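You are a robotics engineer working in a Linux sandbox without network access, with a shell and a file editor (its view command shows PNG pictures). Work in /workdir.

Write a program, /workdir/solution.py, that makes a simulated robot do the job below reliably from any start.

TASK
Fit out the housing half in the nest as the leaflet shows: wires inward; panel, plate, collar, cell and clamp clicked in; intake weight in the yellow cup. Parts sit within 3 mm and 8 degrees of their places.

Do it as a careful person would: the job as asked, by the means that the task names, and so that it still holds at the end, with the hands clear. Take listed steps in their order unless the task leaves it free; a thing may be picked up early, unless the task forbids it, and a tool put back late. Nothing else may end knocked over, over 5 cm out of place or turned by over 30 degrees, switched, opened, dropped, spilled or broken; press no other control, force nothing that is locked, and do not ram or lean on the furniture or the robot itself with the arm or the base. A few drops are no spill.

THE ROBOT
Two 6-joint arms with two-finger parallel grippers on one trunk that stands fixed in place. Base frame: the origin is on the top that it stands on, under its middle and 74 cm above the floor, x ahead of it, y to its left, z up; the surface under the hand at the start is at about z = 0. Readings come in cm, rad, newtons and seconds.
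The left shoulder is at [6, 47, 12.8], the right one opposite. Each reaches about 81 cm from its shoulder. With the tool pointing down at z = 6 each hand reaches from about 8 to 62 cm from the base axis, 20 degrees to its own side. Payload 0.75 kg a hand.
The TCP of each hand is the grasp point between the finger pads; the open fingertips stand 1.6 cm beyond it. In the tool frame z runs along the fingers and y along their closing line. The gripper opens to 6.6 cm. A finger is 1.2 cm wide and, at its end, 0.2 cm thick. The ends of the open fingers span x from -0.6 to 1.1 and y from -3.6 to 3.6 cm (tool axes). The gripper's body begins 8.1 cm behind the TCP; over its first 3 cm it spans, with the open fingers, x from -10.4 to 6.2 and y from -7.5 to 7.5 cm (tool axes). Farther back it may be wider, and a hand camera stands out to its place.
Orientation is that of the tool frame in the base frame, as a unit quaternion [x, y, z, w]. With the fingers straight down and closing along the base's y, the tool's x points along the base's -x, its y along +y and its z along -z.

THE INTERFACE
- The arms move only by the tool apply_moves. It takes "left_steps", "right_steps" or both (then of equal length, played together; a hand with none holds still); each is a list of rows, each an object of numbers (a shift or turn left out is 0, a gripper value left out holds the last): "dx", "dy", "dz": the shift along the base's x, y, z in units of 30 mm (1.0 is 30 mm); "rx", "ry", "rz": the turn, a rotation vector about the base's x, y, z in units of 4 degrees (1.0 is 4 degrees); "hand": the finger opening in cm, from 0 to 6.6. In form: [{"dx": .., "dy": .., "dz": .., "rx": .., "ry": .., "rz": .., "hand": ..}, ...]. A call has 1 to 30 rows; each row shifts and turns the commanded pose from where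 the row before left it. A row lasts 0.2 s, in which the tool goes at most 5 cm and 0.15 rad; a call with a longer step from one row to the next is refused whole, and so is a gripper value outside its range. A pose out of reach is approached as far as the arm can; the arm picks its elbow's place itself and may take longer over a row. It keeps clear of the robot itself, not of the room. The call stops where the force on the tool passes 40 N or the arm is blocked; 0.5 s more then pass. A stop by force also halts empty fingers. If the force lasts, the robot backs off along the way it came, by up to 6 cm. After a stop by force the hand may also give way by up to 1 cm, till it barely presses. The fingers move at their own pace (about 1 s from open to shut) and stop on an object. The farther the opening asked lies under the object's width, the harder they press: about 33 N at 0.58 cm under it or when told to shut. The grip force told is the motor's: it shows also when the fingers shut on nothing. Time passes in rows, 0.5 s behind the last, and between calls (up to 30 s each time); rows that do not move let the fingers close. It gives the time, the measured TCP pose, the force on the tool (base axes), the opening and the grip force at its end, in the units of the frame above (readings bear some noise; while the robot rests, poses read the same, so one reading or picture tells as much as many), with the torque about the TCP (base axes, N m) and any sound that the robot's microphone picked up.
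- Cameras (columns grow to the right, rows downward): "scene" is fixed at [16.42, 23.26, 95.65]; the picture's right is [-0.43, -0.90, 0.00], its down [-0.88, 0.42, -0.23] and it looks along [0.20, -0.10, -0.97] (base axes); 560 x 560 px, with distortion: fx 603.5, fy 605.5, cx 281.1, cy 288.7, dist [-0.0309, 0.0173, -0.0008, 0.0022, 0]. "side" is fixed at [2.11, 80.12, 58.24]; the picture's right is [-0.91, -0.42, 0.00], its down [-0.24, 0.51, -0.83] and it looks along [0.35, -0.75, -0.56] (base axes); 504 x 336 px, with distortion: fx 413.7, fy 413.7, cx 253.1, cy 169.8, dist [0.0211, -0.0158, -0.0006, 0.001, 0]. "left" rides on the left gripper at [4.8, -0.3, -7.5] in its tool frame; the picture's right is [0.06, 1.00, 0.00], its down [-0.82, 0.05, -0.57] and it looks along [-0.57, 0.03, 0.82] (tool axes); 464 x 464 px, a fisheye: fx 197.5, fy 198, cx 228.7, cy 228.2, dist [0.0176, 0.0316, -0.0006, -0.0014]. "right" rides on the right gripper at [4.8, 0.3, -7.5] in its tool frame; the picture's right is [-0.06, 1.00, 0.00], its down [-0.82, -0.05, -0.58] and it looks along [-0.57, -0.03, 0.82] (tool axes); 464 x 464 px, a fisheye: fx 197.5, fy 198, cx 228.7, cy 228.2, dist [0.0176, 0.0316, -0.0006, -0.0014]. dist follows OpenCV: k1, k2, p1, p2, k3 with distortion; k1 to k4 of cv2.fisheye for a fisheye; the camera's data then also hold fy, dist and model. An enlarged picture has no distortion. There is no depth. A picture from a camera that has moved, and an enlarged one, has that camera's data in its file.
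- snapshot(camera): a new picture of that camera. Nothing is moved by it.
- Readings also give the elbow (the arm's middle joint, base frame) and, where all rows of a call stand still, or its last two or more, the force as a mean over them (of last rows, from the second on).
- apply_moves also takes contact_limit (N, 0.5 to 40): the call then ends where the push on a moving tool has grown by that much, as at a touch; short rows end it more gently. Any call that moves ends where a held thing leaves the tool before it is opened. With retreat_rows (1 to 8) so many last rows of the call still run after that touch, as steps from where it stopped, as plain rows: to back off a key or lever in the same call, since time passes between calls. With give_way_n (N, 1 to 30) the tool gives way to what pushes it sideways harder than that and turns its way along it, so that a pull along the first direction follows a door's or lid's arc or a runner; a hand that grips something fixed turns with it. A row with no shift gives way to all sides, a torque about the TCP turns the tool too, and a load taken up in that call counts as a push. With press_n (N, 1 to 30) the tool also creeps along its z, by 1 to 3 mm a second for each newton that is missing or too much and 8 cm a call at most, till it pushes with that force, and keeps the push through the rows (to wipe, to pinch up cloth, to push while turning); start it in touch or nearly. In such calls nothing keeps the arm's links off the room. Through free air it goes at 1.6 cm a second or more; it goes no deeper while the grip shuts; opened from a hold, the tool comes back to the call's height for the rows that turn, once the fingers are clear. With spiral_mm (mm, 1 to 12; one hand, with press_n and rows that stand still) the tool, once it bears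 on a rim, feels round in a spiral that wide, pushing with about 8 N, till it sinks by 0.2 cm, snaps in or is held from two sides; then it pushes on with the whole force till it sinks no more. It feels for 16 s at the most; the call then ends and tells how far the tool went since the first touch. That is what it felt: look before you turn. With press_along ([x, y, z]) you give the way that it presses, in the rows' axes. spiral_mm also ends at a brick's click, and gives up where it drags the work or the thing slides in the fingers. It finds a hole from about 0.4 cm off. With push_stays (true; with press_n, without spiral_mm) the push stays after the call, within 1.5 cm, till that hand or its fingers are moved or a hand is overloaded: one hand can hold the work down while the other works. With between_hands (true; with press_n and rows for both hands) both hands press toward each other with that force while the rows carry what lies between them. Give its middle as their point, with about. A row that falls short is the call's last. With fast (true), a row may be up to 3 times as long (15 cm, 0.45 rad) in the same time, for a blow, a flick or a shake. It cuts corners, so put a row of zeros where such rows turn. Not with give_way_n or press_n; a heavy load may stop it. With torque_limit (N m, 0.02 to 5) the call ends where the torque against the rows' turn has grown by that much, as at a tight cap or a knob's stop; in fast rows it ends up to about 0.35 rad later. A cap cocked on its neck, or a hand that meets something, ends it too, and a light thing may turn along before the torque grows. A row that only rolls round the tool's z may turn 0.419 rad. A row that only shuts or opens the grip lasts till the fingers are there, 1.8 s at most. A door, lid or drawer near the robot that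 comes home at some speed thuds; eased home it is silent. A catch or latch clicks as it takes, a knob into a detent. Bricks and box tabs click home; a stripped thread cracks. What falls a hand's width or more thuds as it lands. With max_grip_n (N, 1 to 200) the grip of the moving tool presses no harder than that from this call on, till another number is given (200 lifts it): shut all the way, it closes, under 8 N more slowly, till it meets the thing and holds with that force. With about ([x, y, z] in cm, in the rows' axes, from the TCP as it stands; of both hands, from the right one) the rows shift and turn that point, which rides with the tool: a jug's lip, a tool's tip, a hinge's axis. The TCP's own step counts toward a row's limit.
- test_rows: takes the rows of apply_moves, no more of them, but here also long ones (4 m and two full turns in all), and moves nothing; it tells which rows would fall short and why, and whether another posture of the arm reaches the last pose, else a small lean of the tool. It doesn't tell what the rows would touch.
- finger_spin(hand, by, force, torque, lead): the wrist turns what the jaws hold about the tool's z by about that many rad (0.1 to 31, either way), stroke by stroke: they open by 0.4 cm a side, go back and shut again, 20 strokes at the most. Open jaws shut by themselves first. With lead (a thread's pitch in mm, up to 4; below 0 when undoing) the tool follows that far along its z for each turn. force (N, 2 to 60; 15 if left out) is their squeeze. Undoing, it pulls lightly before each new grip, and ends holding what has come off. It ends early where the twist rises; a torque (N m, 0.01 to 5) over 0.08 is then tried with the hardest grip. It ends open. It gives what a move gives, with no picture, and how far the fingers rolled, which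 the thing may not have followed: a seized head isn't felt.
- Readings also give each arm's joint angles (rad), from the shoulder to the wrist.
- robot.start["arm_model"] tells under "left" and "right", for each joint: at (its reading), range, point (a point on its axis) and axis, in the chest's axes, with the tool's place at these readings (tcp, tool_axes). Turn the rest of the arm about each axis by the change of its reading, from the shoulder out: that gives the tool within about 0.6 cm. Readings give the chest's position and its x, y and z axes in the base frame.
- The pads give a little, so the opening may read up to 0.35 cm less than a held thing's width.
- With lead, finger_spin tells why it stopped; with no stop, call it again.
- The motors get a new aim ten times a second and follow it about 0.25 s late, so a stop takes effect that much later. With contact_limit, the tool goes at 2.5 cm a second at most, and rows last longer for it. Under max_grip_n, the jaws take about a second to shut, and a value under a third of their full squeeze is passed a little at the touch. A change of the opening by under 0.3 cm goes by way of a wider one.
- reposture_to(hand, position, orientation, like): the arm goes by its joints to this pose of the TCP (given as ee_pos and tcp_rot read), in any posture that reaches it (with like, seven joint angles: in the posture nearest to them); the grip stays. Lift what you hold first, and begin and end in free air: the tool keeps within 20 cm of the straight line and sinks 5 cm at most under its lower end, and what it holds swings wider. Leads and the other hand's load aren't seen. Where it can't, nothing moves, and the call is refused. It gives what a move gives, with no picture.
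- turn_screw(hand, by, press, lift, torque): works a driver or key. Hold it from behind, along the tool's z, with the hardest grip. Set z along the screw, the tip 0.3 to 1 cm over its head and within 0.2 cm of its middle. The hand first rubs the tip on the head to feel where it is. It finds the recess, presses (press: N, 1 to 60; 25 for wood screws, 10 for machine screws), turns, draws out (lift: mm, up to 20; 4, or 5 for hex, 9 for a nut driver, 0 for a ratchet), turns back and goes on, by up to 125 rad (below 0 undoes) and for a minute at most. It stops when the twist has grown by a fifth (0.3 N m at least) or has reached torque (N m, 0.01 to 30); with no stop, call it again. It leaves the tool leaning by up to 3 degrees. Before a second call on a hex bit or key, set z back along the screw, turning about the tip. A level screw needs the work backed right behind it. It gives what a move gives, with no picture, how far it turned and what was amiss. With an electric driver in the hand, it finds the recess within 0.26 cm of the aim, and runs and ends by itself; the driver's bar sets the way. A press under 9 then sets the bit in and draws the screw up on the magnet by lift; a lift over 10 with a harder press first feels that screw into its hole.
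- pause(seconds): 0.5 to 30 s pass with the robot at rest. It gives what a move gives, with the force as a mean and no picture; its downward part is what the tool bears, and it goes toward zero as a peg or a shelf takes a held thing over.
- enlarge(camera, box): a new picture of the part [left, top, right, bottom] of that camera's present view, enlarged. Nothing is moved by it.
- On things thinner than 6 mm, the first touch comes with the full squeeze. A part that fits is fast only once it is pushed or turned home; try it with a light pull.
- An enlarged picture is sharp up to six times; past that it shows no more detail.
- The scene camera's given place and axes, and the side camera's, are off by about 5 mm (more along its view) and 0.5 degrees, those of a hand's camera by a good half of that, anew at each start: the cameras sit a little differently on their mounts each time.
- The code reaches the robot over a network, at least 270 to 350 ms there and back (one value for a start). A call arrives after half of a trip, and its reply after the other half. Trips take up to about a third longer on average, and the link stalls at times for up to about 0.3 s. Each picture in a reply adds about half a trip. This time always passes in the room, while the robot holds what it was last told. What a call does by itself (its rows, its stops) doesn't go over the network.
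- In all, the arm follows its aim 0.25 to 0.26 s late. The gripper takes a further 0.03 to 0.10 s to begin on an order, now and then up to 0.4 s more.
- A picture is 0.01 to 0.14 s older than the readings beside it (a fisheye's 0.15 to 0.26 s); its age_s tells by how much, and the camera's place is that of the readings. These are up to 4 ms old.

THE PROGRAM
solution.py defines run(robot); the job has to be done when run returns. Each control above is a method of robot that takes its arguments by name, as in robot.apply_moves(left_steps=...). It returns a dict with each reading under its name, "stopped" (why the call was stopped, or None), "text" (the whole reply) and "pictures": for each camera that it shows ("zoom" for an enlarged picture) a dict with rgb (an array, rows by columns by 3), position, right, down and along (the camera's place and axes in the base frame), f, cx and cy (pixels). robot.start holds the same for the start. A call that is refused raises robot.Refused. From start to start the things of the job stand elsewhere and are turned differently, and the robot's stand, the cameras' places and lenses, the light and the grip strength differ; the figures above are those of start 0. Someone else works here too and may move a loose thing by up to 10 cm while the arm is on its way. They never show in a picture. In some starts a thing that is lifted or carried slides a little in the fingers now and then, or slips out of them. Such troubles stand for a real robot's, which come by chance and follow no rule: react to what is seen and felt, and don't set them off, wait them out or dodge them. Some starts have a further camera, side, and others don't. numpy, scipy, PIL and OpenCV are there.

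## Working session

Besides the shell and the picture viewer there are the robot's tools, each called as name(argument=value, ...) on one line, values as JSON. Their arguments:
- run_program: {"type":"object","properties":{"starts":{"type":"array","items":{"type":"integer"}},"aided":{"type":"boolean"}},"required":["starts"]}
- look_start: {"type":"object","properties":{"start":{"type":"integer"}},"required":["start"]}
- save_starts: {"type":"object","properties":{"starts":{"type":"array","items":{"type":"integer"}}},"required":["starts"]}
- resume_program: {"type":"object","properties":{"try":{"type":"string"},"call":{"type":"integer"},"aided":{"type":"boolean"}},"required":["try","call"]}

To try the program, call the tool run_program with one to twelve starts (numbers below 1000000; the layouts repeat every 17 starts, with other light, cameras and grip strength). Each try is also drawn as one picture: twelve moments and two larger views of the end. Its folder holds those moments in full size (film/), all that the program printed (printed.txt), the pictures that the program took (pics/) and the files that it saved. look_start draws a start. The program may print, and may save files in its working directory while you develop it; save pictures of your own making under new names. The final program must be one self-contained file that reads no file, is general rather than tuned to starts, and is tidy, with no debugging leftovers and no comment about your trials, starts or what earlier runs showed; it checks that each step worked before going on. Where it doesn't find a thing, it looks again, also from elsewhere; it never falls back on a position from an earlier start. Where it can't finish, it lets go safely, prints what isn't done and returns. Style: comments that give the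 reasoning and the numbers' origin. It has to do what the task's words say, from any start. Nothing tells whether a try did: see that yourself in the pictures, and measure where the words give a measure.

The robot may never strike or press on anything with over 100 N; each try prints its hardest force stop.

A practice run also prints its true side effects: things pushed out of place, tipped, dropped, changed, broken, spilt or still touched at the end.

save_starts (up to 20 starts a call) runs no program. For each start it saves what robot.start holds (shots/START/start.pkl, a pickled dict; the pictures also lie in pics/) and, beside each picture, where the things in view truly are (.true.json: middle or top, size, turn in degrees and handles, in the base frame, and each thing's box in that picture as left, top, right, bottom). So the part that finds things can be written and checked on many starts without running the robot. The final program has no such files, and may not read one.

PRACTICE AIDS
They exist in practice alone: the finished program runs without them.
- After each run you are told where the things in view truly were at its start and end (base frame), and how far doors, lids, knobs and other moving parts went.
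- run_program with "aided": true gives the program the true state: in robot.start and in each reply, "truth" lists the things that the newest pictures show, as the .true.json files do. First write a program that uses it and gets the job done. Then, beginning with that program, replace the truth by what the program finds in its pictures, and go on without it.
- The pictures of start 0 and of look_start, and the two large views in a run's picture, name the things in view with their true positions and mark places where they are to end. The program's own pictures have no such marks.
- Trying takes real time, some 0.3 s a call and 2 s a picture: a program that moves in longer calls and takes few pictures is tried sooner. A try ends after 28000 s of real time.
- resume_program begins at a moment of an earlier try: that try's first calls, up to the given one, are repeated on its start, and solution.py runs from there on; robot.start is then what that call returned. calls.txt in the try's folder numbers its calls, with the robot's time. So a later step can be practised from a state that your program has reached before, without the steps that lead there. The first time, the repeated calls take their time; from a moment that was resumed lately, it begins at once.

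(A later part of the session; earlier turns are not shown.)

```bash
cd /workdir && cat src/a_geom.py src/c_models.py; cat tmp/main.py; cat dev/tail.py
```

```text
from collections import Counter, namedtuple
from contextlib import suppress
from itertools import chain

import cv2
import numpy as np
from scipy.linalg import block_diag
from scipy.ndimage import gaussian_filter1d
from scipy.spatial import ConvexHull
from scipy.spatial.transform import Rotation


def unit(v):
    v = np.asarray(v, float)
    return v / (np.linalg.norm(v, axis=-1, keepdims=True) + 1e-12)


def frame(rotation=np.eye(3), place=(0, 0, 0)):
    pose = np.eye(4)
    pose[:3, :3], pose[:3, 3] = rotation, place
    return pose


def shift(x=0, y=0, z=0):
    return frame(place=(x, y, z))


def turn(axis, degrees):
    return frame(Rotation.from_euler(axis, degrees, degrees=True).as_matrix())


def inv(pose):
    return frame(pose[:3, :3].T, -pose[:3, :3].T @ pose[:3, 3])


def put(pose, points):
    return np.asarray(points, float) @ pose[:3, :3].T + pose[:3, 3]


def twist(v):
    return frame(Rotation.from_rotvec(v[3:]).as_matrix(), v[:3])


def untwist(pose):
    return np.r_[pose[:3, 3], Rotation.from_matrix(pose[:3, :3]).as_rotvec()]


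def step_between(a, b):
    """Shift and turn (about a's own origin, in the outer axes) that bring pose a to pose b."""
    return np.r_[b[:3, 3] - a[:3, 3], Rotation.from_matrix(b[:3, :3] @ a[:3, :3].T).as_rotvec()]


def stepped(pose, step):
    return frame(Rotation.from_rotvec(step[3:]).as_matrix() @ pose[:3, :3], pose[:3, 3] + step[:3])


def apart(a, b):
    """Distance (cm) and angle (degrees) between two poses."""
    step = step_between(a, b)
    return np.linalg.norm(step[:3]), np.degrees(np.linalg.norm(step[3:]))


def heading(pose):
    return np.degrees(np.arctan2(pose[1, 0], pose[0, 0]))


UP, DOWN = np.array([0, 0, 1]), turn('y', 180)


# ---------------------------------------------------------------- the things
# All sizes are in cm, measured in close-up pictures. The nest's frame has its origin on the axis of
# the seated housing's barrel, at the height of its rim; y runs along the barrel toward the panel's
# slot and x away from the handle. Each part's own frame is turned like the nest's once it is seated.
TABLE, BOARD = -3, -2


def box(x0, x1, y0, y1, z0, z1):
    return np.array([[x, y, z] for x in (x0, x1) for y in (y0, y1) for z in (z0, z1)], float)


def rectangle(x0, x1, y0, y1):
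    return [(x0, y0), (x1, y0), (x1, y1), (x0, y1)]


def rings(axis, *levels, middle=(0, 0, 0), count=24):
    """Circles round an axis, one for each (place on the axis, radius)."""
    angle = np.arange(count) * 2 * np.pi / count
    circles = [np.column_stack([np.full(count, at), r * np.cos(angle), r * np.sin(angle)]) for at, r in levels]
    return np.roll(np.vstack(circles), axis, 1) + middle


def oval(y, wide, high, angles=np.arange(48) * 7.5):
    """The barrel's cross-section, a superellipse of power 2.5."""
    c, s = np.cos(np.radians(angles)), np.sin(np.radians(angles))
    r = (np.abs(c) ** 2.5 + np.abs(s) ** 2.5) ** -.4
    return np.column_stack([wide * r * c, np.full(len(r), y), high * r * s])


def rounded(corners, radii):
    """A polygon with its corners rounded."""
    corners, path = np.array(corners, float), []
    for i, (corner, radius) in enumerate(zip(corners, radii)):
        a, b = unit(corners[i - 1] - corner), unit(corners[(i + 1) % len(corners)] - corner)
        half = np.arccos(a @ b) / 2
        centre = corner + unit(a + b) * radius / np.sin(half)
        first, last = (corner + way * radius / np.tan(half) - centre for way in (a, b))
        path += [centre + radius * unit((1 - t) * first + t * last) for t in np.linspace(0, 1, 8 if radius else 1)]
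    return path


def wall(path, top=0., thick=.19):
    """Both edges of a thin wall's top."""
    line = np.column_stack([path, np.full(len(path), top)])
    legs = unit(np.diff(line, axis=0))
    aside = np.cross(unit(np.vstack([legs[:1], legs[1:] + legs[:-1], legs[-1:]])), [0, 0, thick / 2])
    return [Line(line + aside, 'white'), Line((line - aside)[::-1], 'white')]


def cradle_boxes():
    """The cradles on the tray: saddles with a horn at each end for the round parts, slots for the ovals."""
    boxes = [box(9.6, 12.8, y - .15, y + .15, BOARD, -1) for y in (-10.05, -8.95, 8.9, 10)]
    for x0, x1, y, top in ((9.6, 12.8, 3.6, -.3), (9.6, 12.8, -.6, -.3), (5.2, 7.2, 5.5, -.6), (5.2, 7.2, 2, -.6)):
        boxes += [box(*xs, y - .28, y + .28, BOARD, z) for xs, z in (((x0, x1), -1.25), ((x0, x0 + .3), top), ((x1 - .3, x1), top))]
    return boxes + [box(8, 9.2, *ys, BOARD, z) for ys, z in (((-7.4, -4.2), -1.25), ((-7.4, -7.1), -.6), ((-4.5, -4.2), -.6))]


def nest_model():
    # The blue stops are chamfered toward the housing: each has a foot and a narrower top.
    stops = [((3.2, 4.2, 4, 7), (.3, 0, 0, 0)), ((3.2, 4.2, -8, -5), (.3, 0, 0, 0)),
             ((-1.18, 1.18, 10.1, 11.16), (0, 0, .3, 0)), ((-1.18, 1.18, -11.16, -10.11), (0, 0, 0, -.3)),
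             ((-4.18, -3.19, -3.58, -1.24), (0, -.3, 0, 0)), ((-16.08, -15.06, 4, 8), (0, -.3, 0, 0))]
    model = [Body(np.vstack([box(*foot, BOARD, -1.07), box(*np.add(foot, chamfer), -1, -.54)]), 'blue')
             for foot, chamfer in stops]
    model += [Body(box(*pad, BOARD, -1.48), 'blue') for pad in ((-5.96, -4.61, 6.44, 8.75), (-14.65, -13.71, 2.62, 8.77))]
    model += [Body(box(*side, BOARD, -1.16), 'yellow', lambda p, _: p[:, 1] < -12.6)
              for side in ((-7.61, -7.24, -15.76, -12.4), (-4.73, -4.36, -15.76, -12.4), (-7.61, -4.36, -15.76, -15.39))]
    model += [Body(box(-7.55, -4.42, -15.7, -12.3, BOARD, -1.7), 'yellow', lambda p, _: p[:, 1] > 0)]
    model += [Body(rings(2, (BOARD, .36), (-1.72, .36), middle=(x, y, 0), count=12), 'white')
              for x in (-15.2, 3.31, 18.23) for y in (-15.81, 11.2)]
    model += [Body(piece) for piece in cradle_boxes()]
    tray = [Line([[x, y, BOARD] for x in xs], 'black') for xs, y in (((4.5, 19), -16.76), ((19, 4.5), 12.17))]
    return model + tray + [Line([[x, y, BOARD] for x, y in BOARD_RIM + BOARD_RIM[:1]], 'brown')]


def housing_model():
    model = [Line([[3.276, -1.2, 0], [3.276, 7.96, 0]], 'white')]
    for x, y0, y1 in ((3.01, -10, -1.4), (3.01, 8.16, 9.6), (-3.01, -10, -7.3), (-3.01, -4.3, .1)):
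        model += wall([[x, y0], [x, y1]])
    for x in (-2.92, 2.92):                                                             # the rim's four ends
        model += [Line([[x + .17, 10.28, 0], [x - .17, 10.28, 0]], 'white'), Line([[x - .17, -10, 0], [x + .17, -10, 0]], 'white')]
    model += wall(HANDLE) + wall(HANDLE_HOLE + HANDLE_HOLE[:1])
    for side in (-1, 1):
        model += wall([[side * 1.43, -2.17], [side * 1.43, 4.52]], -.29, .12)           # the pump's box
        model += wall([[-3.4, -5.72 + side * 1.31], [-1.85, -5.72 + side * 1.31]], 0, .1)  # the collar's seat
    model += wall([[-12.68, 6.1], [-12.68, 9.1]], -.4, .1) + wall([[-7.1, 5.9], [-7.1, 8.8]], -.4, .1)
    model += wall([[-12.6, 7.14], [-7.2, 7.14]], -.625, .1)                             # the cell's pocket
    for y in (-9.929, -9.124, 9.024, 9.9):                                              # the ribs of both slots
        arc = oval(y, 2.8, 1.52, np.arange(202, 340, 7.5))
        model += [Line(arc - [0, .06, 0], 'white'), Line((arc + [0, .06, 0])[::-1], 'white')]
    holes = ((2.396, 8.625), (-2.39, 8.625), (2.242, -.32), (2.288, -8.5), (-2.297, -8.5), (-3.79, 7.177),
             (-3.596, 1.187), (-14.08, 8.273), (-13.782, 2.178))
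    model += [Body(rings(2, (-.2, .097), (-.19, .097), middle=(x, y, 0), count=10), 'dark') for x, y in holes]
    shell = (np.vstack([oval(y, 3.1, 2, np.arange(180, 361, 15)) for y in (-10, 9.9)]),
             box(-15, -3, 5.8, 9.5, -1.6, 0), box(-13, -3, .4, 2.2, -1.2, 0), box(-15, -13.3, 2, 6, -1.4, 0))
    return model + [Body(corners, hollow=True) for corners in shell]


def clamp_model():
    """A U: its back, two legs, and two shoulders that round its inside. While it stands on its feet,
    shadow blurs their edge."""
    sections = [[(-1.8, 1.27), (-1.8, 1.45), (-1.65, 1.6), (1.65, 1.6), (1.8, 1.45), (1.8, 1.27)]]
    for side in (-1, 1):
        sections += [np.multiply(rectangle(1.55, 1.8, -.9, 1.45), [side, 1]), np.multiply([(1.6, -.1), (.5, 1.35), (1.6, 1.35)], [side, 1])]
    return [Body([(x, y, z) for x, z in section for y in (-.8, .8)], 'black', lambda p, eye: (p[:, 2] > -.85) | (eye[2] < 0))
            for section in sections]


def finger_model(side):
    """A finger of the shut gripper in the tool's frame: its wedge, and the linkage behind it, which only hides."""
    wedge = ((1.6, (.1, 1.1), (.01, .16)), (-3, (-.61, 2.04), (.01, 2.09)))
    linkage = ((-3, (-1, 2.1), (.1, 2.2)), (-3.5, (-1, 2.1), (0, 3.1)), (-8, (-1, 2.2), (0, 3)))
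    return [Body([[x, side * y, z] for z, xs, ys in levels for x in xs for y in ys], tint, lambda p, _: p[:, 2] > -.8)
            for levels, tint in ((wedge, 'grey'), (linkage, None))]


BOARD_RIM = [(4.24, -16.76), (4.24, 12.17), (-16.12, 12.17), (-16.12, -16.76)]
HANDLE = rounded([[-3.2, 8.82], [-14.894, 9.583], [-14.894, 1.06], [-3.2, .322]], [0, .41, 2.72, 0])
HANDLE_HOLE = rounded([[-4.209, 1.799], [-4.209, 5.658], [-13.562, 6.064], [-13.562, 2.203]], [1.23, 1.45, 1.14, 2.08])
# The pump's intake, with the start of the blue tube. Being off the axis, it shows how the pump is rolled.
INTAKE = [Body(np.vstack([rings(1, (y, .3), middle=(x, 0, .38), count=12) for x, y in ((.57, -2.95), (.65, -3.6))]),
               'blue', lambda p, _: abs(p[:, 1] + 3.25) < .25),
          Body(rings(1, (-2.7, .24), (-1.9, .24), middle=(.48, 0, .38), count=12), 'white', lambda p, _: abs(p[:, 1] + 2.3) < .3)]
MODELS = dict(
    nest=nest_model(),
    housing=housing_model(),
    finger=finger_model(1),
    thumb=finger_model(-1),
    palm=[Body(box(-10.4, 2, -7.5, 7.5, -11, -7.4))],
    cell=[Body(rings(0, (-2.52, .62), (-2.42, .715), (2.42, .715), (2.52, .62)), 'purple')],
    # The motor's steel mirrors what is round it, so only the white head and its black seal have sure edges.
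    pump=[Body(rings(1, (-1.83, 1), (-1.6, 1.23), (4.1, 1.23)), 'white', lambda p, _: p[:, 1] < 1),
          Ring(rings(1, (-1.03, 1.25)), 'dark', -1), Ring(rings(1, (-.86, 1.25)), 'dark', 1),
          Body(rings(1, (-5.3, .45), (-3.5, .55), (-1.9, .26), middle=(-.33, 0, .19), count=8)), *INTAKE],
    intake=INTAKE,
    collar=[Body(rings(0, (-.85, 1.226), (.61, 1.226)), 'white'), Body(rings(0, (.61, 1.358), (.86, 1.358)), 'white')],
    clamp=clamp_model(),
    weight=[Body(rings(1, *[(.77 * np.sin(a), .77 * np.cos(a)) for a in np.linspace(-1.25, 1.25, 9)], count=16), 'white'),
            Body(rings(1, (.5, .36), (1.45, .33), count=12), 'white', lambda p, _: p[:, 1] < 1.4)],
    panel=[Body(np.vstack([oval(y, 2.82, 1.71) for y in (-.285, .285)]), 'white')],
    plate=[Body(np.vstack([oval(y, 2.82, 1.71) for y in (-.233, .233)]), 'white')],
    # Only to keep clear of: the board with the tray, the leaflet that leans behind it, the other kit, and the trunk.
    room=[Body(box(*size)) for size in ((-16.12, 19.2, -16.76, 12.17, TABLE, BOARD), (19.5, 22, -50, 35, TABLE, 4),
                                        (22, 45, -50, 35, TABLE, 25), (-14, 19, -50, -20, TABLE, 4.5), (-45, -29, -17, -3, TABLE, 99))])
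# The side of each oval, along its y, that has the wires.
OVALS = dict(panel=-1, plate=1)
# The tray is screwed on beside the nest; its cradles hold the wired parts like this.
CRADLES = dict(cell=shift(6.21, 3.79, -.51) @ turn('z', -90), pump=shift(11.2), collar=shift(8.76, -5.8),
               weight=shift(5.19, -14.125, -1.255), panel=shift(11.24, 9.455, -.03), plate=shift(11.2, -9.49))
# The places that the leaflet shows, in the housing's frame (the weight's is in the nest's).
PLACES = dict(housing=shift(), cell=shift(-9.9, 8.2, -.5), pump=shift(), collar=shift(-2.44, -5.76), clamp=shift(0, 1.3),
              weight=shift(-6, -14.1, -1.27), panel=shift(0, 9.46), plate=shift(0, -9.52))
# Outlines from above, to spot things in a wide picture.
SHAPES = dict(nest=('brown', [(BOARD_RIM, 1)]),
              housing=('white', [(rectangle(-3.1, 3.1, -10, 9.9), 1), (HANDLE, 1), (HANDLE_HOLE, 0)]),
              clamp=('black', [(rectangle(-1.8, 1.8, -.8, .8), 1)]))


def attitudes(z, y, x):
    """All turns about z, then y, then x by the listed degrees."""
    return [turn('ZYX', (a, b, c)) for a in z for b in y for c in x]


# How a part may be turned after a fall of a few centimetres, from level at the heading that it had.
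# Wires and tubes keep a part from swinging right round; a round part's roll does not show.
ATTITUDES = dict(housing=attitudes((-4, 0, 4), range(-15, 16, 5), range(-15, 16, 5)),
                 cell=attitudes(range(-80, 91, 10), range(-30, 31, 10), [0]),
                 pump=attitudes(range(-140, 141, 10), [0], range(-30, 31, 10)),
                 collar=attitudes(range(-90, 91, 15), range(-90, 91, 15), [0]),
                 clamp=attitudes(range(-90, 90, 15), range(-44, 45, 22), np.arange(-180, 180, 22.5)),
                 weight=attitudes(range(-60, 61, 10), [0], range(-30, 31, 15)),
                 panel=attitudes(range(-72, 73, 12), (-20, 0, 20), range(-120, 121, 15)))
ATTITUDES['plate'] = ATTITUDES['panel']
# The clamp on level ground: on its feet, on either side and on its back.
CLAMP_RESTS = [shift(z=height) @ turn('x', tilt) for height, tilt in ((.9, 0), (.8, 90), (.8, -90), (1.6, 180))]


def relief(things):
    """How high these things stand over each 2 mm square of the table, out to 50 cm from the nest's origin."""
    heights, pieces = np.full((500, 500), TABLE, np.float32), []
    for name, pose in dict(things, room=np.eye(4)).items():
        for piece in MODELS[name]:
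            corners = put(pose, piece.corners)
            # The housing's floor is at least 1.2 cm under its rim.
            pieces.append((corners[:, 2].max() - 1.2 * (isinstance(piece, Body) and piece.hollow), corners, piece))
    for top, corners, piece in sorted(pieces, key=lambda entry: entry[0]):
        outline = np.int32(16 * (corners[:, :2] / .2 + 250))
        if isinstance(piece, Body):
            cv2.fillConvexPoly(heights, cv2.convexHull(outline), top, shift=4)
        else:
            cv2.polylines(heights, [outline], False, top, shift=4)
    return heights


def heights_over(heights, points):
    """How high each of these points is over a relief."""
    columns, rows = np.clip(np.round(points[:, :2] / .2).astype(int) + 250, 0, 499).T
    return points[:, 2] - heights[rows, columns]


def corners_of(name, pose):
    return put(pose, np.vstack([piece.corners for piece in MODELS[name]]))
def main(robot):
    r=rng_of(robot); import os; k=int(os.getcwd().split('start')[-1])%12
    kind=['weight','weight','weight','weight','cell','cell','cell','pump','pump','collar','panel','plate'][k]; print('KIND',kind)
    def misplace(j):
        if j.again: return
        j.seat_weight(); x=[-3.5,-2.6,-8.5,-3.5][k]
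        j.shift_part('weight',[(0,shift(x,-13.9,-1.27)@turn('z',20 if x>-6 else -20))],.1); j.forget('weight'); j.park(j.right); print('MISPLACED',x)
    if kind=='weight': STEPS['weight']=[misplace,Job.seat_weight]
    else: DROPS[kind]=[r.uniform(1.5,dict(cell=19,pump=16,collar=16,panel=28,plate=14)[kind])]
    whole(robot)
# ---- dev harness: records replies, logs fits
import pickle, copy, time, sys, os
np.set_printoptions(precision=2,suppress=True,linewidth=200)
def show(T): return np.r_[T[:3,3],Rotation.from_matrix(T[:3,:3]).as_euler('xyz',degrees=True)].round(2)
LOG=[]; FITS=[]; N=[0]; BUDGET=[620]
def say(*a):
    LOG.append(f'{N[0]:3d} '+' '.join(str(x) for x in a))
def strip(r):
    r=dict(r); r['pictures']={k:{kk:vv for kk,vv in p.items() if kk!='rgb'} for k,p in (r.get('pictures') or {}).items()}; return r
class Rec:
    def __init__(s,robot): s.r=robot; s.start=robot.start; s.Refused=robot.Refused; s.calls=[('start',{},strip(robot.start))]
    def __getattr__(s,name):
        def call(**kw):
            N[0]+=1
            if N[0]==BUDGET[0]: raise RuntimeError('budget')
            try: r=getattr(s.r,name)(**kw)
            except s.Refused as e: say('REFUSED',e); s.calls.append((name,kw,str(e))); raise
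            s.calls.append((name,kw,strip(r)))
            if name not in('snapshot','enlarge'):
                extra=[l for l in r['text'].split('\n') if l.strip() and not l.startswith(('t:','left_','right_','chest','left joints allow','right joints allow'))]
                if extra or r['stopped']: say('TEXT',r['stopped'],' | '.join(extra)[:300])
            return r
        return call
_fit=fit
def fit(views,poses,freedoms,reaches,moves=None):
    m=_fit(views,poses,freedoms,reaches,moves)
    FITS.append((N[0],','.join(list(f.names)[0] for f in freedoms),[copy.copy(v) for v in views],dict(m.poses)) if 'REPLAY' in globals() else 0)
    back=inv(m.poses['nest']) if len(poses)>1 and 'nest' in poses else np.eye(4); out=[]
    for f,v in zip(freedoms,m.moves):
        n='nest' if 'nest' in f.names else list(f.names)[0]
        out.append(f"{n} {m.shares[n]:.2f}/{m.counts[n]} "+str(np.r_[v[:3],np.degrees(v[3:])].round(2) if n in('nest','finger') else show(back@m.poses[n])))
    say('fit',len(FITS)-1,f'v{len(views)}',' | '.join(out))
    return m
_settle=settle
def settle(goals,*a,**k):
    n=N[0]; _settle(goals,*a,**k); say('settle',N[0]-n,*[step_between(g,s.pose)[:3] for s,g in goals.items()])
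_fingers=Arm.fingers
def fingers(s,gap,**k):
    _fingers(s,gap,**k); say('fingers',s.side,round(gap,2),'->',s.gap,'tip',show(s.pose@TIP@DOWN))
Arm.fingers=fingers
_run=run
_print=print
def print(*a): say('PRINT',*a); 'REPLAY' in globals() or _print(*a)
def run(robot):
    rec=Rec(robot) if 'REPLAY' not in globals() else robot
    try: main(rec)
    except Exception:
        import traceback; say(traceback.format_exc()); _print(traceback.format_exc()[-300:])
    finally:
        if 'REPLAY' not in globals():
            pickle.dump(rec.calls,open('calls.pkl','wb')); open('log.txt','w').write('\n'.join(LOG)+'\n')

def peek(j,*points,r=5):
    for p in points: j.scene(np.array(p,float),r)

_press=Arm.press
def press(s,goal,newtons,*a,**k):
    r=_press(s,goal,newtons,*a,**k); say('press',newtons,s.snapped,'off',step_between(goal,s.pose)[:3],'F',s.force); return r
Arm.press=press
def watch(j,P=None,r=7):
    if P is None:
        j.right.move(hand(-2,-32,22,yaw=85,lean=-20),hand(0,-21,12,yaw=85,lean=-25),speed=15,wobble=1); j.rv=j.right.picture(); j.rv.pose=j.right.pose@j.right.mount; return
    j.right.picture(box_round(j.rv,np.array(P,float),r))

JOBS=[]
_init=Job.__init__
def init(s,r): _init(s,r); JOBS.append(s)
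Job.__init__=init

def save_state(j,k):
    if 'REPLAY' in globals(): return
    def clean(d): return {a:b for a,b in d.items() if a not in('robot','left','right','arms','wide','rv','near')}
    wide=copy.copy(j.wide); wide.channels={}; wide.hiders=[]
    pickle.dump((k,N[0],clean(j.__dict__),[clean(a.__dict__) for a in j.arms],wide.__dict__),open(f'state_{N[0]}.pkl','wb'))
def load_state(robot,path):
    k,n,d,arms,wide=pickle.load(open(path,'rb')); N[0]=n
    j=Job.__new__(Job); j.__dict__.update(d); j.robot=robot; j.arms=[]
    for a in arms:
        arm=Arm.__new__(Arm); arm.__dict__.update(a); arm.robot=robot; j.arms.append(arm)
    j.left,j.right=j.arms=tuple(j.arms); j.wide=View.__new__(View); j.wide.__dict__.update(wide)
    if 'REPLAY' not in globals(): open('first','w').write(str(n))
    return j,k
_attempt=attempt
def attempt(j,step):
    say('STEP',step.__name__); ok=_attempt(j,step)
    if ok and step.__name__ not in('seat_housing','finish','inspect','<lambda>','misplace'): save_state(j,step.__name__)
    return ok
_inspect=Job.inspect
def inspect(j):
    _inspect(j); print('faults',j.undone)
Job.inspect=inspect
def whole(robot,tries=None,upto=None):
    global ORDER
    if upto: ORDER=ORDER[:ORDER.index(upto)+1]; Job.inspect=lambda j:None
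    global ATTEMPTS; ATTEMPTS=tries or ATTEMPTS
    try: _run(robot)
    finally:
        j=JOBS[-1]; j.scene(); peek(j,(-2,-9,0),(0,5,0),r=8)
def rest(j,names):
    try:
        for n in names:
            if not all(attempt(j,s) for s in STEPS[n]): break
        else: j.inspect()
    finally:
        attempt(j,Job.finish); j.scene(); peek(j,(-2,-9,0),(0,5,0),r=8)

# induced slips: DROPS[name] = list of path lengths (cm) into a carry
DROPS={}; CARRY=[0]
_carry=Hands.carry
def carry(j,arms,*a):
    CARRY[0]=all(x.goal is None for x in arms)
    try: _carry(j,arms,*a)
    finally: CARRY[0]=0
Hands.carry=carry
_drive=drive
def drive(routes,gap=None,**o):
    for arm,aims in routes.items():
        if CARRY[0] and DROPS.get(arm.held):
            run=np.cumsum([np.linalg.norm((b-a)[:3,3]) for a,b in zip([arm.aim]+aims,aims)])
            k=np.searchsorted(run,DROPS[arm.held][0])
            if k<len(aims)-18*(len(aims)>20):
                DROPS[arm.held].pop(0); name=arm.held
                _drive({a:r[:k+1] for a,r in routes.items()},gap,**o); at=arm.pose@arm.in_hand
                _drive({arm:[arm.aim]*2},arm.gap+.5); r=arm.robot.pause(seconds=.5)
                t=[t for t in r.get('truth') or [] if name in t['name'].split()[-2:]]
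                print('DROP',name,'from',show(at)[:3].round(1),*[f"to {(np.array(x['centre'])-[35.5,10,3]).round(1)} {x['yaw']+90:.0f} t{x['tilt']}" for x in t[:1]])
                raise Trouble('induced')
            DROPS[arm.held][0]-=run[-1]
    _drive(routes,gap,**o)
_plan=Hands.plan
def plan(j,name,goals,gap):
    say('plan',name,show(j.poses[name])); pickle.dump((name,j.poses,j.inside,goals),open(f'plan_{N[0]}.pkl','wb')) if 'REPLAY' not in globals() else 0
    arm,hold,goal=_plan(j,name,goals,gap); a,b=j.poses[name]@hold.grip,goal@hold.grip
    say('plan',arm.side,hold.width,'tip',(hold.grip@TIP)[:3,3].round(1),'slant',round(slant(a)),round(slant(b)),'goal',show(goal).round(0)); return arm,hold,goal
Hands.plan=plan
def rng_of(robot): return np.random.default_rng(int(abs(robot.start['left_ee_pos'][0])*100+abs(robot.start['pictures']['scene']['position'][0])*1000))
```

```bash
cd /workdir && cat src/d_arm.py
```

```text
# ---------------------------------------------------------------- moving
class Trouble(Exception):
    """A step did not work out."""


class OutOfReach(Trouble):
    """A move ended where the arm could follow no farther."""


class Blocked(Trouble):
    """The hand, or what it holds, has met something."""


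OPEN = 6.6  # the gripper's widest opening
JOINTS = [0, 1, 3, 4, 5, 6]  # the readings list seven angles; the third is a dummy
# Half the dead band that friction gives each joint (rad), from slow sweeps to and fro. A wobble of
# this size that dies away leaves every joint in the middle of its band, where it no longer creeps.
PLAY = np.array([4, 16, -18, 6, 9, 4]) * 1e-3
# How stiff each joint is (N m / rad), from the lag of the joints against the force while pressing.
STIFFNESS = np.array([150, 265, 230, 20, 37, 10])


class Arm:
    """One arm. Its readings are some degrees off, so it keeps an estimate of that error (an offset for
    each joint and one for the tool) that every look improves; all poses here are in the nest's frame."""

    def __init__(self, robot, side):
        self.robot, self.side = robot, side
        self.model = robot.start['arm_model'][side]
        self.chest_axes = np.transpose(robot.start['chest axes'])
        self.shoulder = robot.start['chest position'] + self.chest_axes @ self.model['point'][1]
        self.note(robot.start)
        self.aim = self.read.copy()
        # How far the tool rests from its command, and the variance of that in units of one landing's scatter.
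        self.sag, self.sag_doubt = np.zeros(6), 9.
        self.told_mount = inv(self.read) @ View(robot.start['pictures'][side]).told
        self.mount = self.told_mount
        self.base = np.eye(4)
        self.error = np.zeros(12)
        self.doubt = np.diag(np.r_[np.radians([1, 1.5, 1.5, 3, 3, 3]), .6, .6, .6, np.radians([1, 1, 1])] ** 2)
        self.held = self.width = None       # the name of the thing in the hand, and its width between the pads
        self.gripped = self.in_hand = None  # its pose in the tool's frame: as taken, and as last seen
        self.goal = None                    # where it is to be set down, if not in its place
        self.snapped = False                # whether it was heard to snap in, and not to pop out again

    def note(self, reply):
        own = {key[len(self.side) + 1:]: value for key, value in reply.items() if key.startswith(self.side)}
        self.read = frame(Rotation.from_quat(own['tcp_rot']).as_matrix(), own['ee_pos'])
        self.angles = np.array(own['joint angles'])[JOINTS]
        self.gap, self.force = own['finger_gap'], np.array(own['ft_force'])

    def forward(self, angles):
        """The tool's pose (up to a fixed shift) and its Jacobian at these joint angles."""
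        pose, axes = frame(self.chest_axes), []
        for joint, angle in zip(JOINTS, angles):
            axis, point = unit(self.model['axis'][joint]), np.array(self.model['point'][joint])
            axes.append((pose[:3, :3] @ axis, put(pose, point)))
            pose = pose @ shift(*point) @ twist(np.r_[0, 0, 0, axis * (angle - self.model['at'][joint])]) @ shift(*-point)
        tool = pose @ frame(np.transpose(self.model['tool_axes']), self.model['tcp'])
        return tool, np.array([np.r_[np.cross(axis, tool[:3, 3] - point), axis] for axis, point in axes]).T

    def effect(self, angles):
        """How the twelve errors move the tool."""
        return np.hstack([self.forward(angles)[1], np.eye(6)])

    @property
    def pose(self):
        return self.base @ stepped(self.read, self.effect(self.angles) @ self.error)

    def is_at(self, pose, within):
        step = step_between(self.pose @ TIP, pose @ TIP)
        return np.linalg.norm(step * [1, 1, .5, 3, 3, 3]) < within

    def grips(self):
        """The pads give, so the opening may read up to 0.35 cm under the thing's width."""
        return max(self.width - .45, .15) < self.gap < self.width + .35

    def hiders(self):
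        parts = dict(finger_poses(self.pose, self.gap), palm=self.pose)
        return [(MODELS[name], pose) for name, pose in parts.items()]

    def solve(self, pose):
        """The joint angles and the reading with which the tool is truly at this pose, and how far it falls short."""
        angles, offset = self.angles, step_between(self.forward(self.angles)[0], self.read)
        for _ in range(40):
            reading = stepped(inv(self.base) @ pose, -self.effect(angles) @ self.error)
            tool, jacobian = self.forward(angles)
            short = step_between(stepped(tool, offset), reading)
            step = np.linalg.solve(jacobian, short)
            angles = angles + step / max(1, np.abs(step).max() / .2)
            if np.abs(step).max() < 1e-4:
                break
        return (angles + np.pi) % (2 * np.pi) - np.pi, reading, np.linalg.norm(short)

    def reaches(self, pose):
        """With a tenth of a radian to spare in each joint; twice that in the elbow, which goes soft when straight.
        The wrist, 20 cm behind the tool, gets no farther than 61 cm from the shoulder."""
        if np.linalg.norm(put(inv(self.base) @ pose, [0, 0, -20]) - self.shoulder) > 62:
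            return False
        angles, _, short = self.solve(pose)
        low, high = np.array(self.model['range'])[JOINTS].T
        return short < .1 and ((angles > low + [.1, .1, .2, .1, .1, .1]) & (angles < high - .1)).all()

    def aim_for(self, pose):
        """The command that brings the tool truly to this pose, and the arm's Jacobian there."""
        angles, reading, _ = self.solve(pose)
        return stepped(reading, self.sag), self.forward(angles)[1]

    def learn(self, pose, spread):
        """A Kalman step: the tool was seen at this pose, with this covariance (base axes, prior included)."""
        effect = self.effect(self.angles)
        prior = effect @ self.doubt @ effect.T
        gain = self.doubt @ effect.T @ np.linalg.inv(prior)
        self.doubt = self.doubt - gain @ (prior - spread) @ gain.T
        for _ in range(2):
            self.error = self.error + gain @ step_between(inv(self.base) @ self.pose, inv(self.base) @ pose)

    def rows(self, aims, gap):
        steps = [step_between(a, b) for a, b in zip([self.aim] + aims, aims)]
        rows = [dict(zip(('dx', 'dy', 'dz', 'rx', 'ry', 'rz'), [*step[:3] / 3, *np.degrees(step[3:]) / 4])) for step in steps]
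        if gap is not None:
            rows[0]['hand'] = float(np.clip(gap, 0, OPEN))
        return rows

    def legs(self, goals):
        """The wrist cannot roll all the way round, so a wide roll goes by a pose that has it half done. A long way
        also bends there, so as to pass 22 cm from the arm's own shoulder."""
        start, roll, shoulder = self.pose, self.angles[5], put(self.base, self.shoulder)
        for goal in goals:
            end, half = self.solve(goal)[0][5], frame(goal[:3, :3], (start[:3, 3] + goal[:3, 3]) / 2)
            away = (half[:3, 3] - shoulder) * [1, 1, 0]
            bend = max(22 - np.linalg.norm(away), 0) * (apart(start, goal)[0] > 25)
            if abs(end - roll) > 2 or bend > 3:
                half = shift(*bend * unit(away)) @ half
                yield half @ turn('z', np.degrees(self.solve(half)[0][5] - (roll + end) / 2))
            yield goal
            start, roll = goal, end

    def clears(self, pose, down=0):
        """Whether the arm keeps clear of the robot's own body on its way to this pose, the last `down` cm of it from
        above, and 1.2 cm round it."""
        goals = [shift(*aside) @ pose for aside in ((0, 0, down), (1.2, 0, 0), (0, 1.2, 0), (-1.2, 0, 0), (0, -1.2, 0))]
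        rows = self.rows([self.aim_for(goal)[0] for goal in self.legs(goals)], None)
        return "robot's body" not in self.robot.test_rows(**{self.side + '_steps': rows})['text']

    def move(self, *goals, **options):
        move({self: list(self.legs(goals))}, **options)

    def press(self, goal, newtons, rows=10):
        """Push straight down toward a pose with about this force. The soft arm would skid outward under it,
        so the command leads by as much as the joints will give."""
        aim, jacobian = self.aim_for(goal)
        step = step_between(self.aim, stepped(aim, jacobian @ (jacobian[2] * -newtons / 100 / STIFFNESS)))
        aims = [stepped(self.aim, step * (row + 1) / rows + play(jacobian) * .6 * (-1) ** (row // 2)) for row in range(rows)]
        ease = [stepped(self.aim, step), stepped(self.aim, step), stepped(aim, step_between(aim, stepped(self.aim, step)) / 2), aim]
        drive({self: aims + ease})

    def fingers(self, gap, **options):
        drive({self: [self.aim] * 2}, gap, **options)

    def picture(self, box=None):
        """A view of the hand's camera; it also tells where the tool was read at that moment."""
        view = take(self.robot, self.side, box)
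        self.read = view.told @ inv(self.told_mount)
        view.pose, view.hiders = self.pose @ self.mount, self.hiders()
        return view


def finger_poses(tool, gap):
    return dict(finger=tool @ shift(y=gap / 2), thumb=tool @ shift(y=-gap / 2))


def play(jacobian):
    """The tool's step that takes every joint to the edge of its dead band. The bands grow with the load,
    that is with how far the arm is stretched out (the shoulder's lever, in cm)."""
    return jacobian @ PLAY * np.clip((abs(jacobian[2, 1]) / 52) ** 1.5, .85, 1.35)


def drive(routes, gap=None, **options):
    """Command one arm or both through their poses, one a row."""
    lead = next(iter(routes))
    for first in range(0, len(routes[lead]), 30):
        steps = {arm.side + '_steps': arm.rows(aims[first:first + 30], gap) for arm, aims in routes.items()}
        reply = lead.robot.apply_moves(**steps, **options)
        heard = reply.get('heard') or ''
        cut_short, back = reply['stopped'] or 'out of reach' in reply['text'], {}
        for arm, aims in routes.items():
            before = arm.read
            arm.note(reply)
            arm.snapped = (arm.snapped or 'snap' in heard) and 'pop' not in heard
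            arm.aim = stepped(arm.read, arm.sag) if cut_short else aims[:first + 30][-1]
            # The error drifts as the arm moves: about 1 mm and 0.2 degrees in 3 cm.
            cm, degrees = apart(before, arm.read)
            arm.sag_doubt += (cm / 5) ** 2 + (degrees / 15) ** 2 + .03
            arm.doubt[6:, 6:] += spread_of(np.sqrt(.003 + .004 * cm + .001 * degrees), np.sqrt(.03 + .01 * cm + .004 * degrees))
            back[arm] = [stepped(arm.aim, step_between(arm.read, before) / max(1, cm / 3, degrees / 8))]
        if cut_short:
            if "robot's body" in reply['text'] and len(routes[lead]) > 1:
                # This near to itself the robot would refuse the next move too, so one row takes it back the way it came.
                with suppress(Trouble):
                    drive(back)
            raise Trouble(reply['stopped']) if reply['stopped'] else OutOfReach('a pose is out of reach')


def move(goals, speed=10, wobble=0., **options):
    """Bring each arm straight from goal to goal at `speed` cm/s; with `wobble`, shake the friction out at the end."""
    routes = {arm: [arm.aim] for arm in goals}
    for leg in zip(*goals.values()):
        aimed = {arm: arm.aim_for(goal) for arm, goal in zip(goals, leg)}
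        steps = {arm: step_between(routes[arm][-1], aim) for arm, (aim, _) in aimed.items()}
        # A row may turn 0.15 rad; at the top speed of 15 cm/s, counting 22 cm for a radian keeps it under that.
        rows = int(max(max(np.linalg.norm(step[:3]), 22 * np.linalg.norm(step[3:])) for step in steps.values()) / (.2 * speed)) + 1
        for arm, step in steps.items():
            routes[arm] += [stepped(routes[arm][-1], step * (row + 1) / rows) for row in range(rows)]
    if wobble:
        for arm, (aim, jacobian) in aimed.items():
            routes[arm] += [stepped(aim, play(jacobian) * wobble * size) for size in np.repeat(np.linspace(1, 0, 9) * (-1) ** np.arange(9), 2)]
    drive({arm: aims[1:] for arm, aims in routes.items()}, **options)
    if wobble:
        for arm in goals:
            gain = arm.sag_doubt / (arm.sag_doubt + 1)
            arm.sag, arm.sag_doubt = arm.sag + gain * (step_between(arm.read, arm.aim) - arm.sag), gain


def settle(goals, within=.15):
    """Let each arm come to rest at its pose in free air, `within` cm sideways and twice that in height.
    A landing scatters by about 0.8 mm, so it may take several. One that stays far off has met something."""
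    sags = {arm: arm.sag for arm in goals}
    for landing, wobble in enumerate((1.3, 1.2, 1.1, 1.1, 1.2, 1.1, 1.1, 1.1)):
        if goals:
            move({arm: [goal] for arm, goal in goals.items()}, speed=4, wobble=wobble)
            goals = {arm: goal for arm, goal in goals.items() if not arm.is_at(goal, within)}
        for arm in goals:
            if landing and np.linalg.norm((arm.sag - sags[arm])[:3]) > .7:
                arm.sag = sags[arm]
                raise Blocked(f'the {arm.side} hand has met something')


def take(robot, camera, box=None):
    if box is None:
        return View(robot.snapshot(camera=camera)['pictures'][camera])
    return View(robot.enlarge(camera=camera, box=box)['pictures']['zoom'])


def box_round(view, point, radius):
    """The square of a view that shows this much (cm) round a point; past six times, enlarging adds nothing."""
    size = np.array(view.rgb.shape[1::-1])
    half = int(np.clip(radius * view.scale(point), size.min() / 12, size.min() / 3))
    middle = np.clip(view.project(point), half, size - half).astype(int)
    return [int(v) for v in (*middle - half, *middle + half)]


# A point on the fingertips' ends, which span x from 0.1 to 1.1 in the tool's frame.
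TIP = shift(.3, 0, 1.6)


def hand(x, y, z, yaw=0, lean=0):
    """The tool's pose with the fingertips at this point, pointing down. With no yaw they close along y and the
    camera is on the -x side; `lean` tips them toward the camera, which then looks more steeply down."""
    return shift(x, y, z) @ turn('z', yaw) @ turn('y', lean) @ DOWN @ inv(TIP)


def room(heights, tool, gap):
    """The least height of the gripper, its fingers this far open, over a relief."""
    # The body's span is that of the robot's description, with the wrist behind it. Each piece is felt along the
    # lines between its corners.
    pieces = [put(tool, box(-10.4, 6.2, -7.5, 7.5, -11.1, -8.1)), put(tool, box(-4, 4, -4, 4, -24, -11.1))]
    pieces += [put(pose, body.corners) for name, pose in finger_poses(tool, gap).items() for body in MODELS[name]]
    part = np.linspace(0, .5, 8)[:, None, None, None]
    points = np.vstack([(part * corners + (1 - part) * corners[:, None]).reshape(-1, 3) for corners in pieces])
    return heights_over(heights, points).min()


def raised(tool, cm):
    """The tool's pose so far up, as nearly straight up as fingers can go that have a thing between them."""
    return shift(*cm * unit(UP - tool[:3, 1] * tool[2, 1])) @ tool


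def slant(tool):
    """Degrees between the fingers and straight down."""
    return np.degrees(np.arccos(np.clip(-tool[2, 2], -1, 1)))
```

```bash
cd /workdir && cat tmp/off.py; cat build.py; grep -n "plan\|PRINT" runs/040_start130/log.txt | cut -c1-200 | head -40; grep -n "plan\|PRINT" runs/040_start124/log.txt | cut -c1-200 | head -40
```

```text
import sys,pickle,glob,cv2; sys.path.insert(0,'/workdir')
g={'__name__':'sol','REPLAY':1}; exec(compile(open('/workdir/solution.py').read(),'sol','exec'),g); globals().update({k:v for k,v in g.items() if k[0]!='_' and k!='print'})
def offline(run,step):
    run=glob.glob('/workdir/runs/'+run)[0]; C=pickle.load(open(run+'/calls.pkl','rb'))
    class R:
        start=C[0][2]
        def test_rows(s,**k): return dict(text='')
    for f in sorted(glob.glob(run+'/state_*.pkl')):
        try: k=pickle.load(open(f,'rb'))[0]
        except Exception as e: print(e); continue
        if k==step: j=load_state(R(),f)[0]; j.missed=Counter(); return j
def jump(run,last,step='begin',inside=()):
    """the job and the views (scene, hand, hand) that views_of took, ending at call `last`"""
    j=offline(run,step); d=glob.glob('/workdir/runs/'+run)[0]; C=pickle.load(open(d+'/calls.pkl','rb'))
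    files=sorted((f for f in glob.glob(d+'/pics/*.png') if '/000_' not in f),key=lambda f:int(f.split('/')[-1].split('_')[0]))
    W=dict(zip([i for i,c in enumerate(C) if i and not isinstance(c[2],str) and c[2]['pictures']],files)); Q=[]
    def nxt(**k):
        i=Q.pop(0); r=dict(C[i][2]); r['pictures']={k:dict(p,rgb=cv2.imread(W[i])[:,:,::-1].copy()) for k,p in r['pictures'].items()}; return r
    j.robot.snapshot=j.robot.enlarge=nxt; j.expect('housing',np.eye(4)); j.inside=set(inside); j.forget('clamp')
    for n in inside: j.forget(n)
    pcs=[i for i in W if i<=last][-5:]; Q.append(pcs[0]); views=[j.scene(np.zeros(3),5)]; arm=j.left; doubt=arm.doubt.copy()
    for a,b in(pcs[1:3],pcs[3:]):
        arm.note(C[max(i for i in range(a) if C[i][0]=='apply_moves')][2]); arm.doubt=doubt.copy(); arm.doubt[6:,6:]+=spread_of(.5,1.5)
        Q.extend([a,b]); j.look(arm); views.append(arm.picture([0]))
    return j,views
def overlay(views,things,out='/workdir/tmp/m.png'):
    sys.path.insert(0,'/workdir/dev'); from util import montage
    ims=[]
    for v,t in zip(views,things):
        im=cv2.resize(v.rgb,None,fx=2,fy=2,interpolation=cv2.INTER_CUBIC); e=edges_of(v,t,4)
        for u in (v.project(e.points)+.5)*2-.5: cv2.circle(im,(int(round(u[0]*16)),int(round(u[1]*16))),20,(255,0,255),-1,cv2.LINE_AA,4)
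        ims.append(im[::-1,::-1].copy())
    montage(out,ims,3,460)
def feeder(j,run):
    d=glob.glob('/workdir/runs/'+run)[0]; C=pickle.load(open(d+'/calls.pkl','rb'))
    files=sorted((f for f in glob.glob(d+'/pics/*.png') if '/000_' not in f),key=lambda f:int(f.split('/')[-1].split('_')[0]))
    W=dict(zip([i for i,c in enumerate(C) if i and not isinstance(c[2],str) and c[2]['pictures']],files)); Q=[]
    def nxt(**k):
        i=Q.pop(0); r=dict(C[i][2]); r['pictures']={k:dict(p,rgb=cv2.imread(W[i])[:,:,::-1].copy()) for k,p in r['pictures'].items()}; return r
    j.robot.snapshot=j.robot.enlarge=nxt; return C,Q
import sys,glob
src=''.join(open(f).read() for f in sorted(glob.glob('/workdir/src/*.py')))
open('/workdir/dev/lib.py','w').write(src)
if len(sys.argv)>1: open('/workdir/solution.py','w').write(src+''.join('\n\n'+open(f).read() for f in sys.argv[1:] if f!='final'))
1:  0 PRINT KIND panel
145:156 PRINT DROP panel from [-2.4 11.4  3.8] to [ 0.2 12.6 -1.5] 173 t131
146:156 PRINT seat_panel induced
170:171 plan panel [   0.21   12.5    -1.55 -132.14   -7.54  -13.62]
171:171 plan left 5.64 tip [-0.   0.1  0.4] slant 23 20 goal [  8.  14.  -3. -90.   0.   0.]
215:208 plan panel [  7.43  14.39  -2.79 -90.42   1.85   0.94]
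216:208 PRINT seat_panel the panel lies out of the fingers' reach
217:208 plan panel [  7.43  14.39  -2.79 -90.42   1.85   0.94]
218:208 PRINT seat_panel the panel lies out of the fingers' reach
219:208 plan panel [  7.43  14.39  -2.79 -90.42   1.85   0.94]
220:208 PRINT seat_panel the panel lies out of the fingers' reach
221:208 plan panel [  7.43  14.39  -2.79 -90.42   1.85   0.94]
222:208 PRINT seat_panel the panel lies out of the fingers' reach
223:208 plan panel [  7.43  14.39  -2.79 -90.42   1.85   0.94]
224:208 PRINT seat_panel the panel lies out of the fingers' reach
225:208 plan panel [  7.43  14.39  -2.79 -90.42   1.85   0.94]
226:208 PRINT seat_panel the panel lies out of the fingers' reach
227:208 plan panel [  7.43  14.39  -2.79 -90.42   1.85   0.94]
228:208 PRINT seat_panel the panel lies out of the fingers' reach
229:208 plan panel [  7.43  14.39  -2.79 -90.42   1.85   0.94]
230:208 PRINT seat_panel the panel lies out of the fingers' reach
232:210 PRINT Not done: panel, plate
1:  0 PRINT KIND cell
48: 46 PRINT DROP cell from [4.8 4.2 3. ] to [ 6.1  4.8 -0.6] 269 t38
49: 46 PRINT seat_cell induced
66: 62 plan cell [  6.12   4.87  -0.58   0.     9.87 -98.1 ]
67: 62 plan left 1.43 tip [ 1.3  0.  -0.2] slant 10 0 goal [  6.   4.  -1.   0.   0. -90.]
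151:125 PRINT seat_cell stopped in row 13 (left hand): the held thing left the tool; the commanded pose is now the measured one
169:141 plan cell [  1.82   6.58  -0.33   0.   -14.34 -75.39]
170:141 PRINT seat_cell the cell lies out of the fingers' reach
171:141 plan cell [  1.82   6.58  -0.33   0.   -14.34 -75.39]
172:141 PRINT seat_cell the cell lies out of the fingers' reach
173:141 plan cell [  1.82   6.58  -0.33   0.   -14.34 -75.39]
174:141 PRINT seat_cell the cell lies out of the fingers' reach
175:141 plan cell [  1.82   6.58  -0.33   0.   -14.34 -75.39]
176:141 PRINT seat_cell the cell lies out of the fingers' reach
177:141 plan cell [  1.82   6.58  -0.33   0.   -14.34 -75.39]
178:141 PRINT seat_cell the cell lies out of the fingers' reach
179:141 plan cell [  1.82   6.58  -0.33   0.   -14.34 -75.39]
180:141 PRINT seat_cell the cell lies out of the fingers' reach
181:141 plan cell [  1.82   6.58  -0.33   0.   -14.34 -75.39]
182:141 PRINT seat_cell the cell lies out of the fingers' reach
184:143 PRINT Not done: cell, collar, pump, clamp, weight, panel, plate
```

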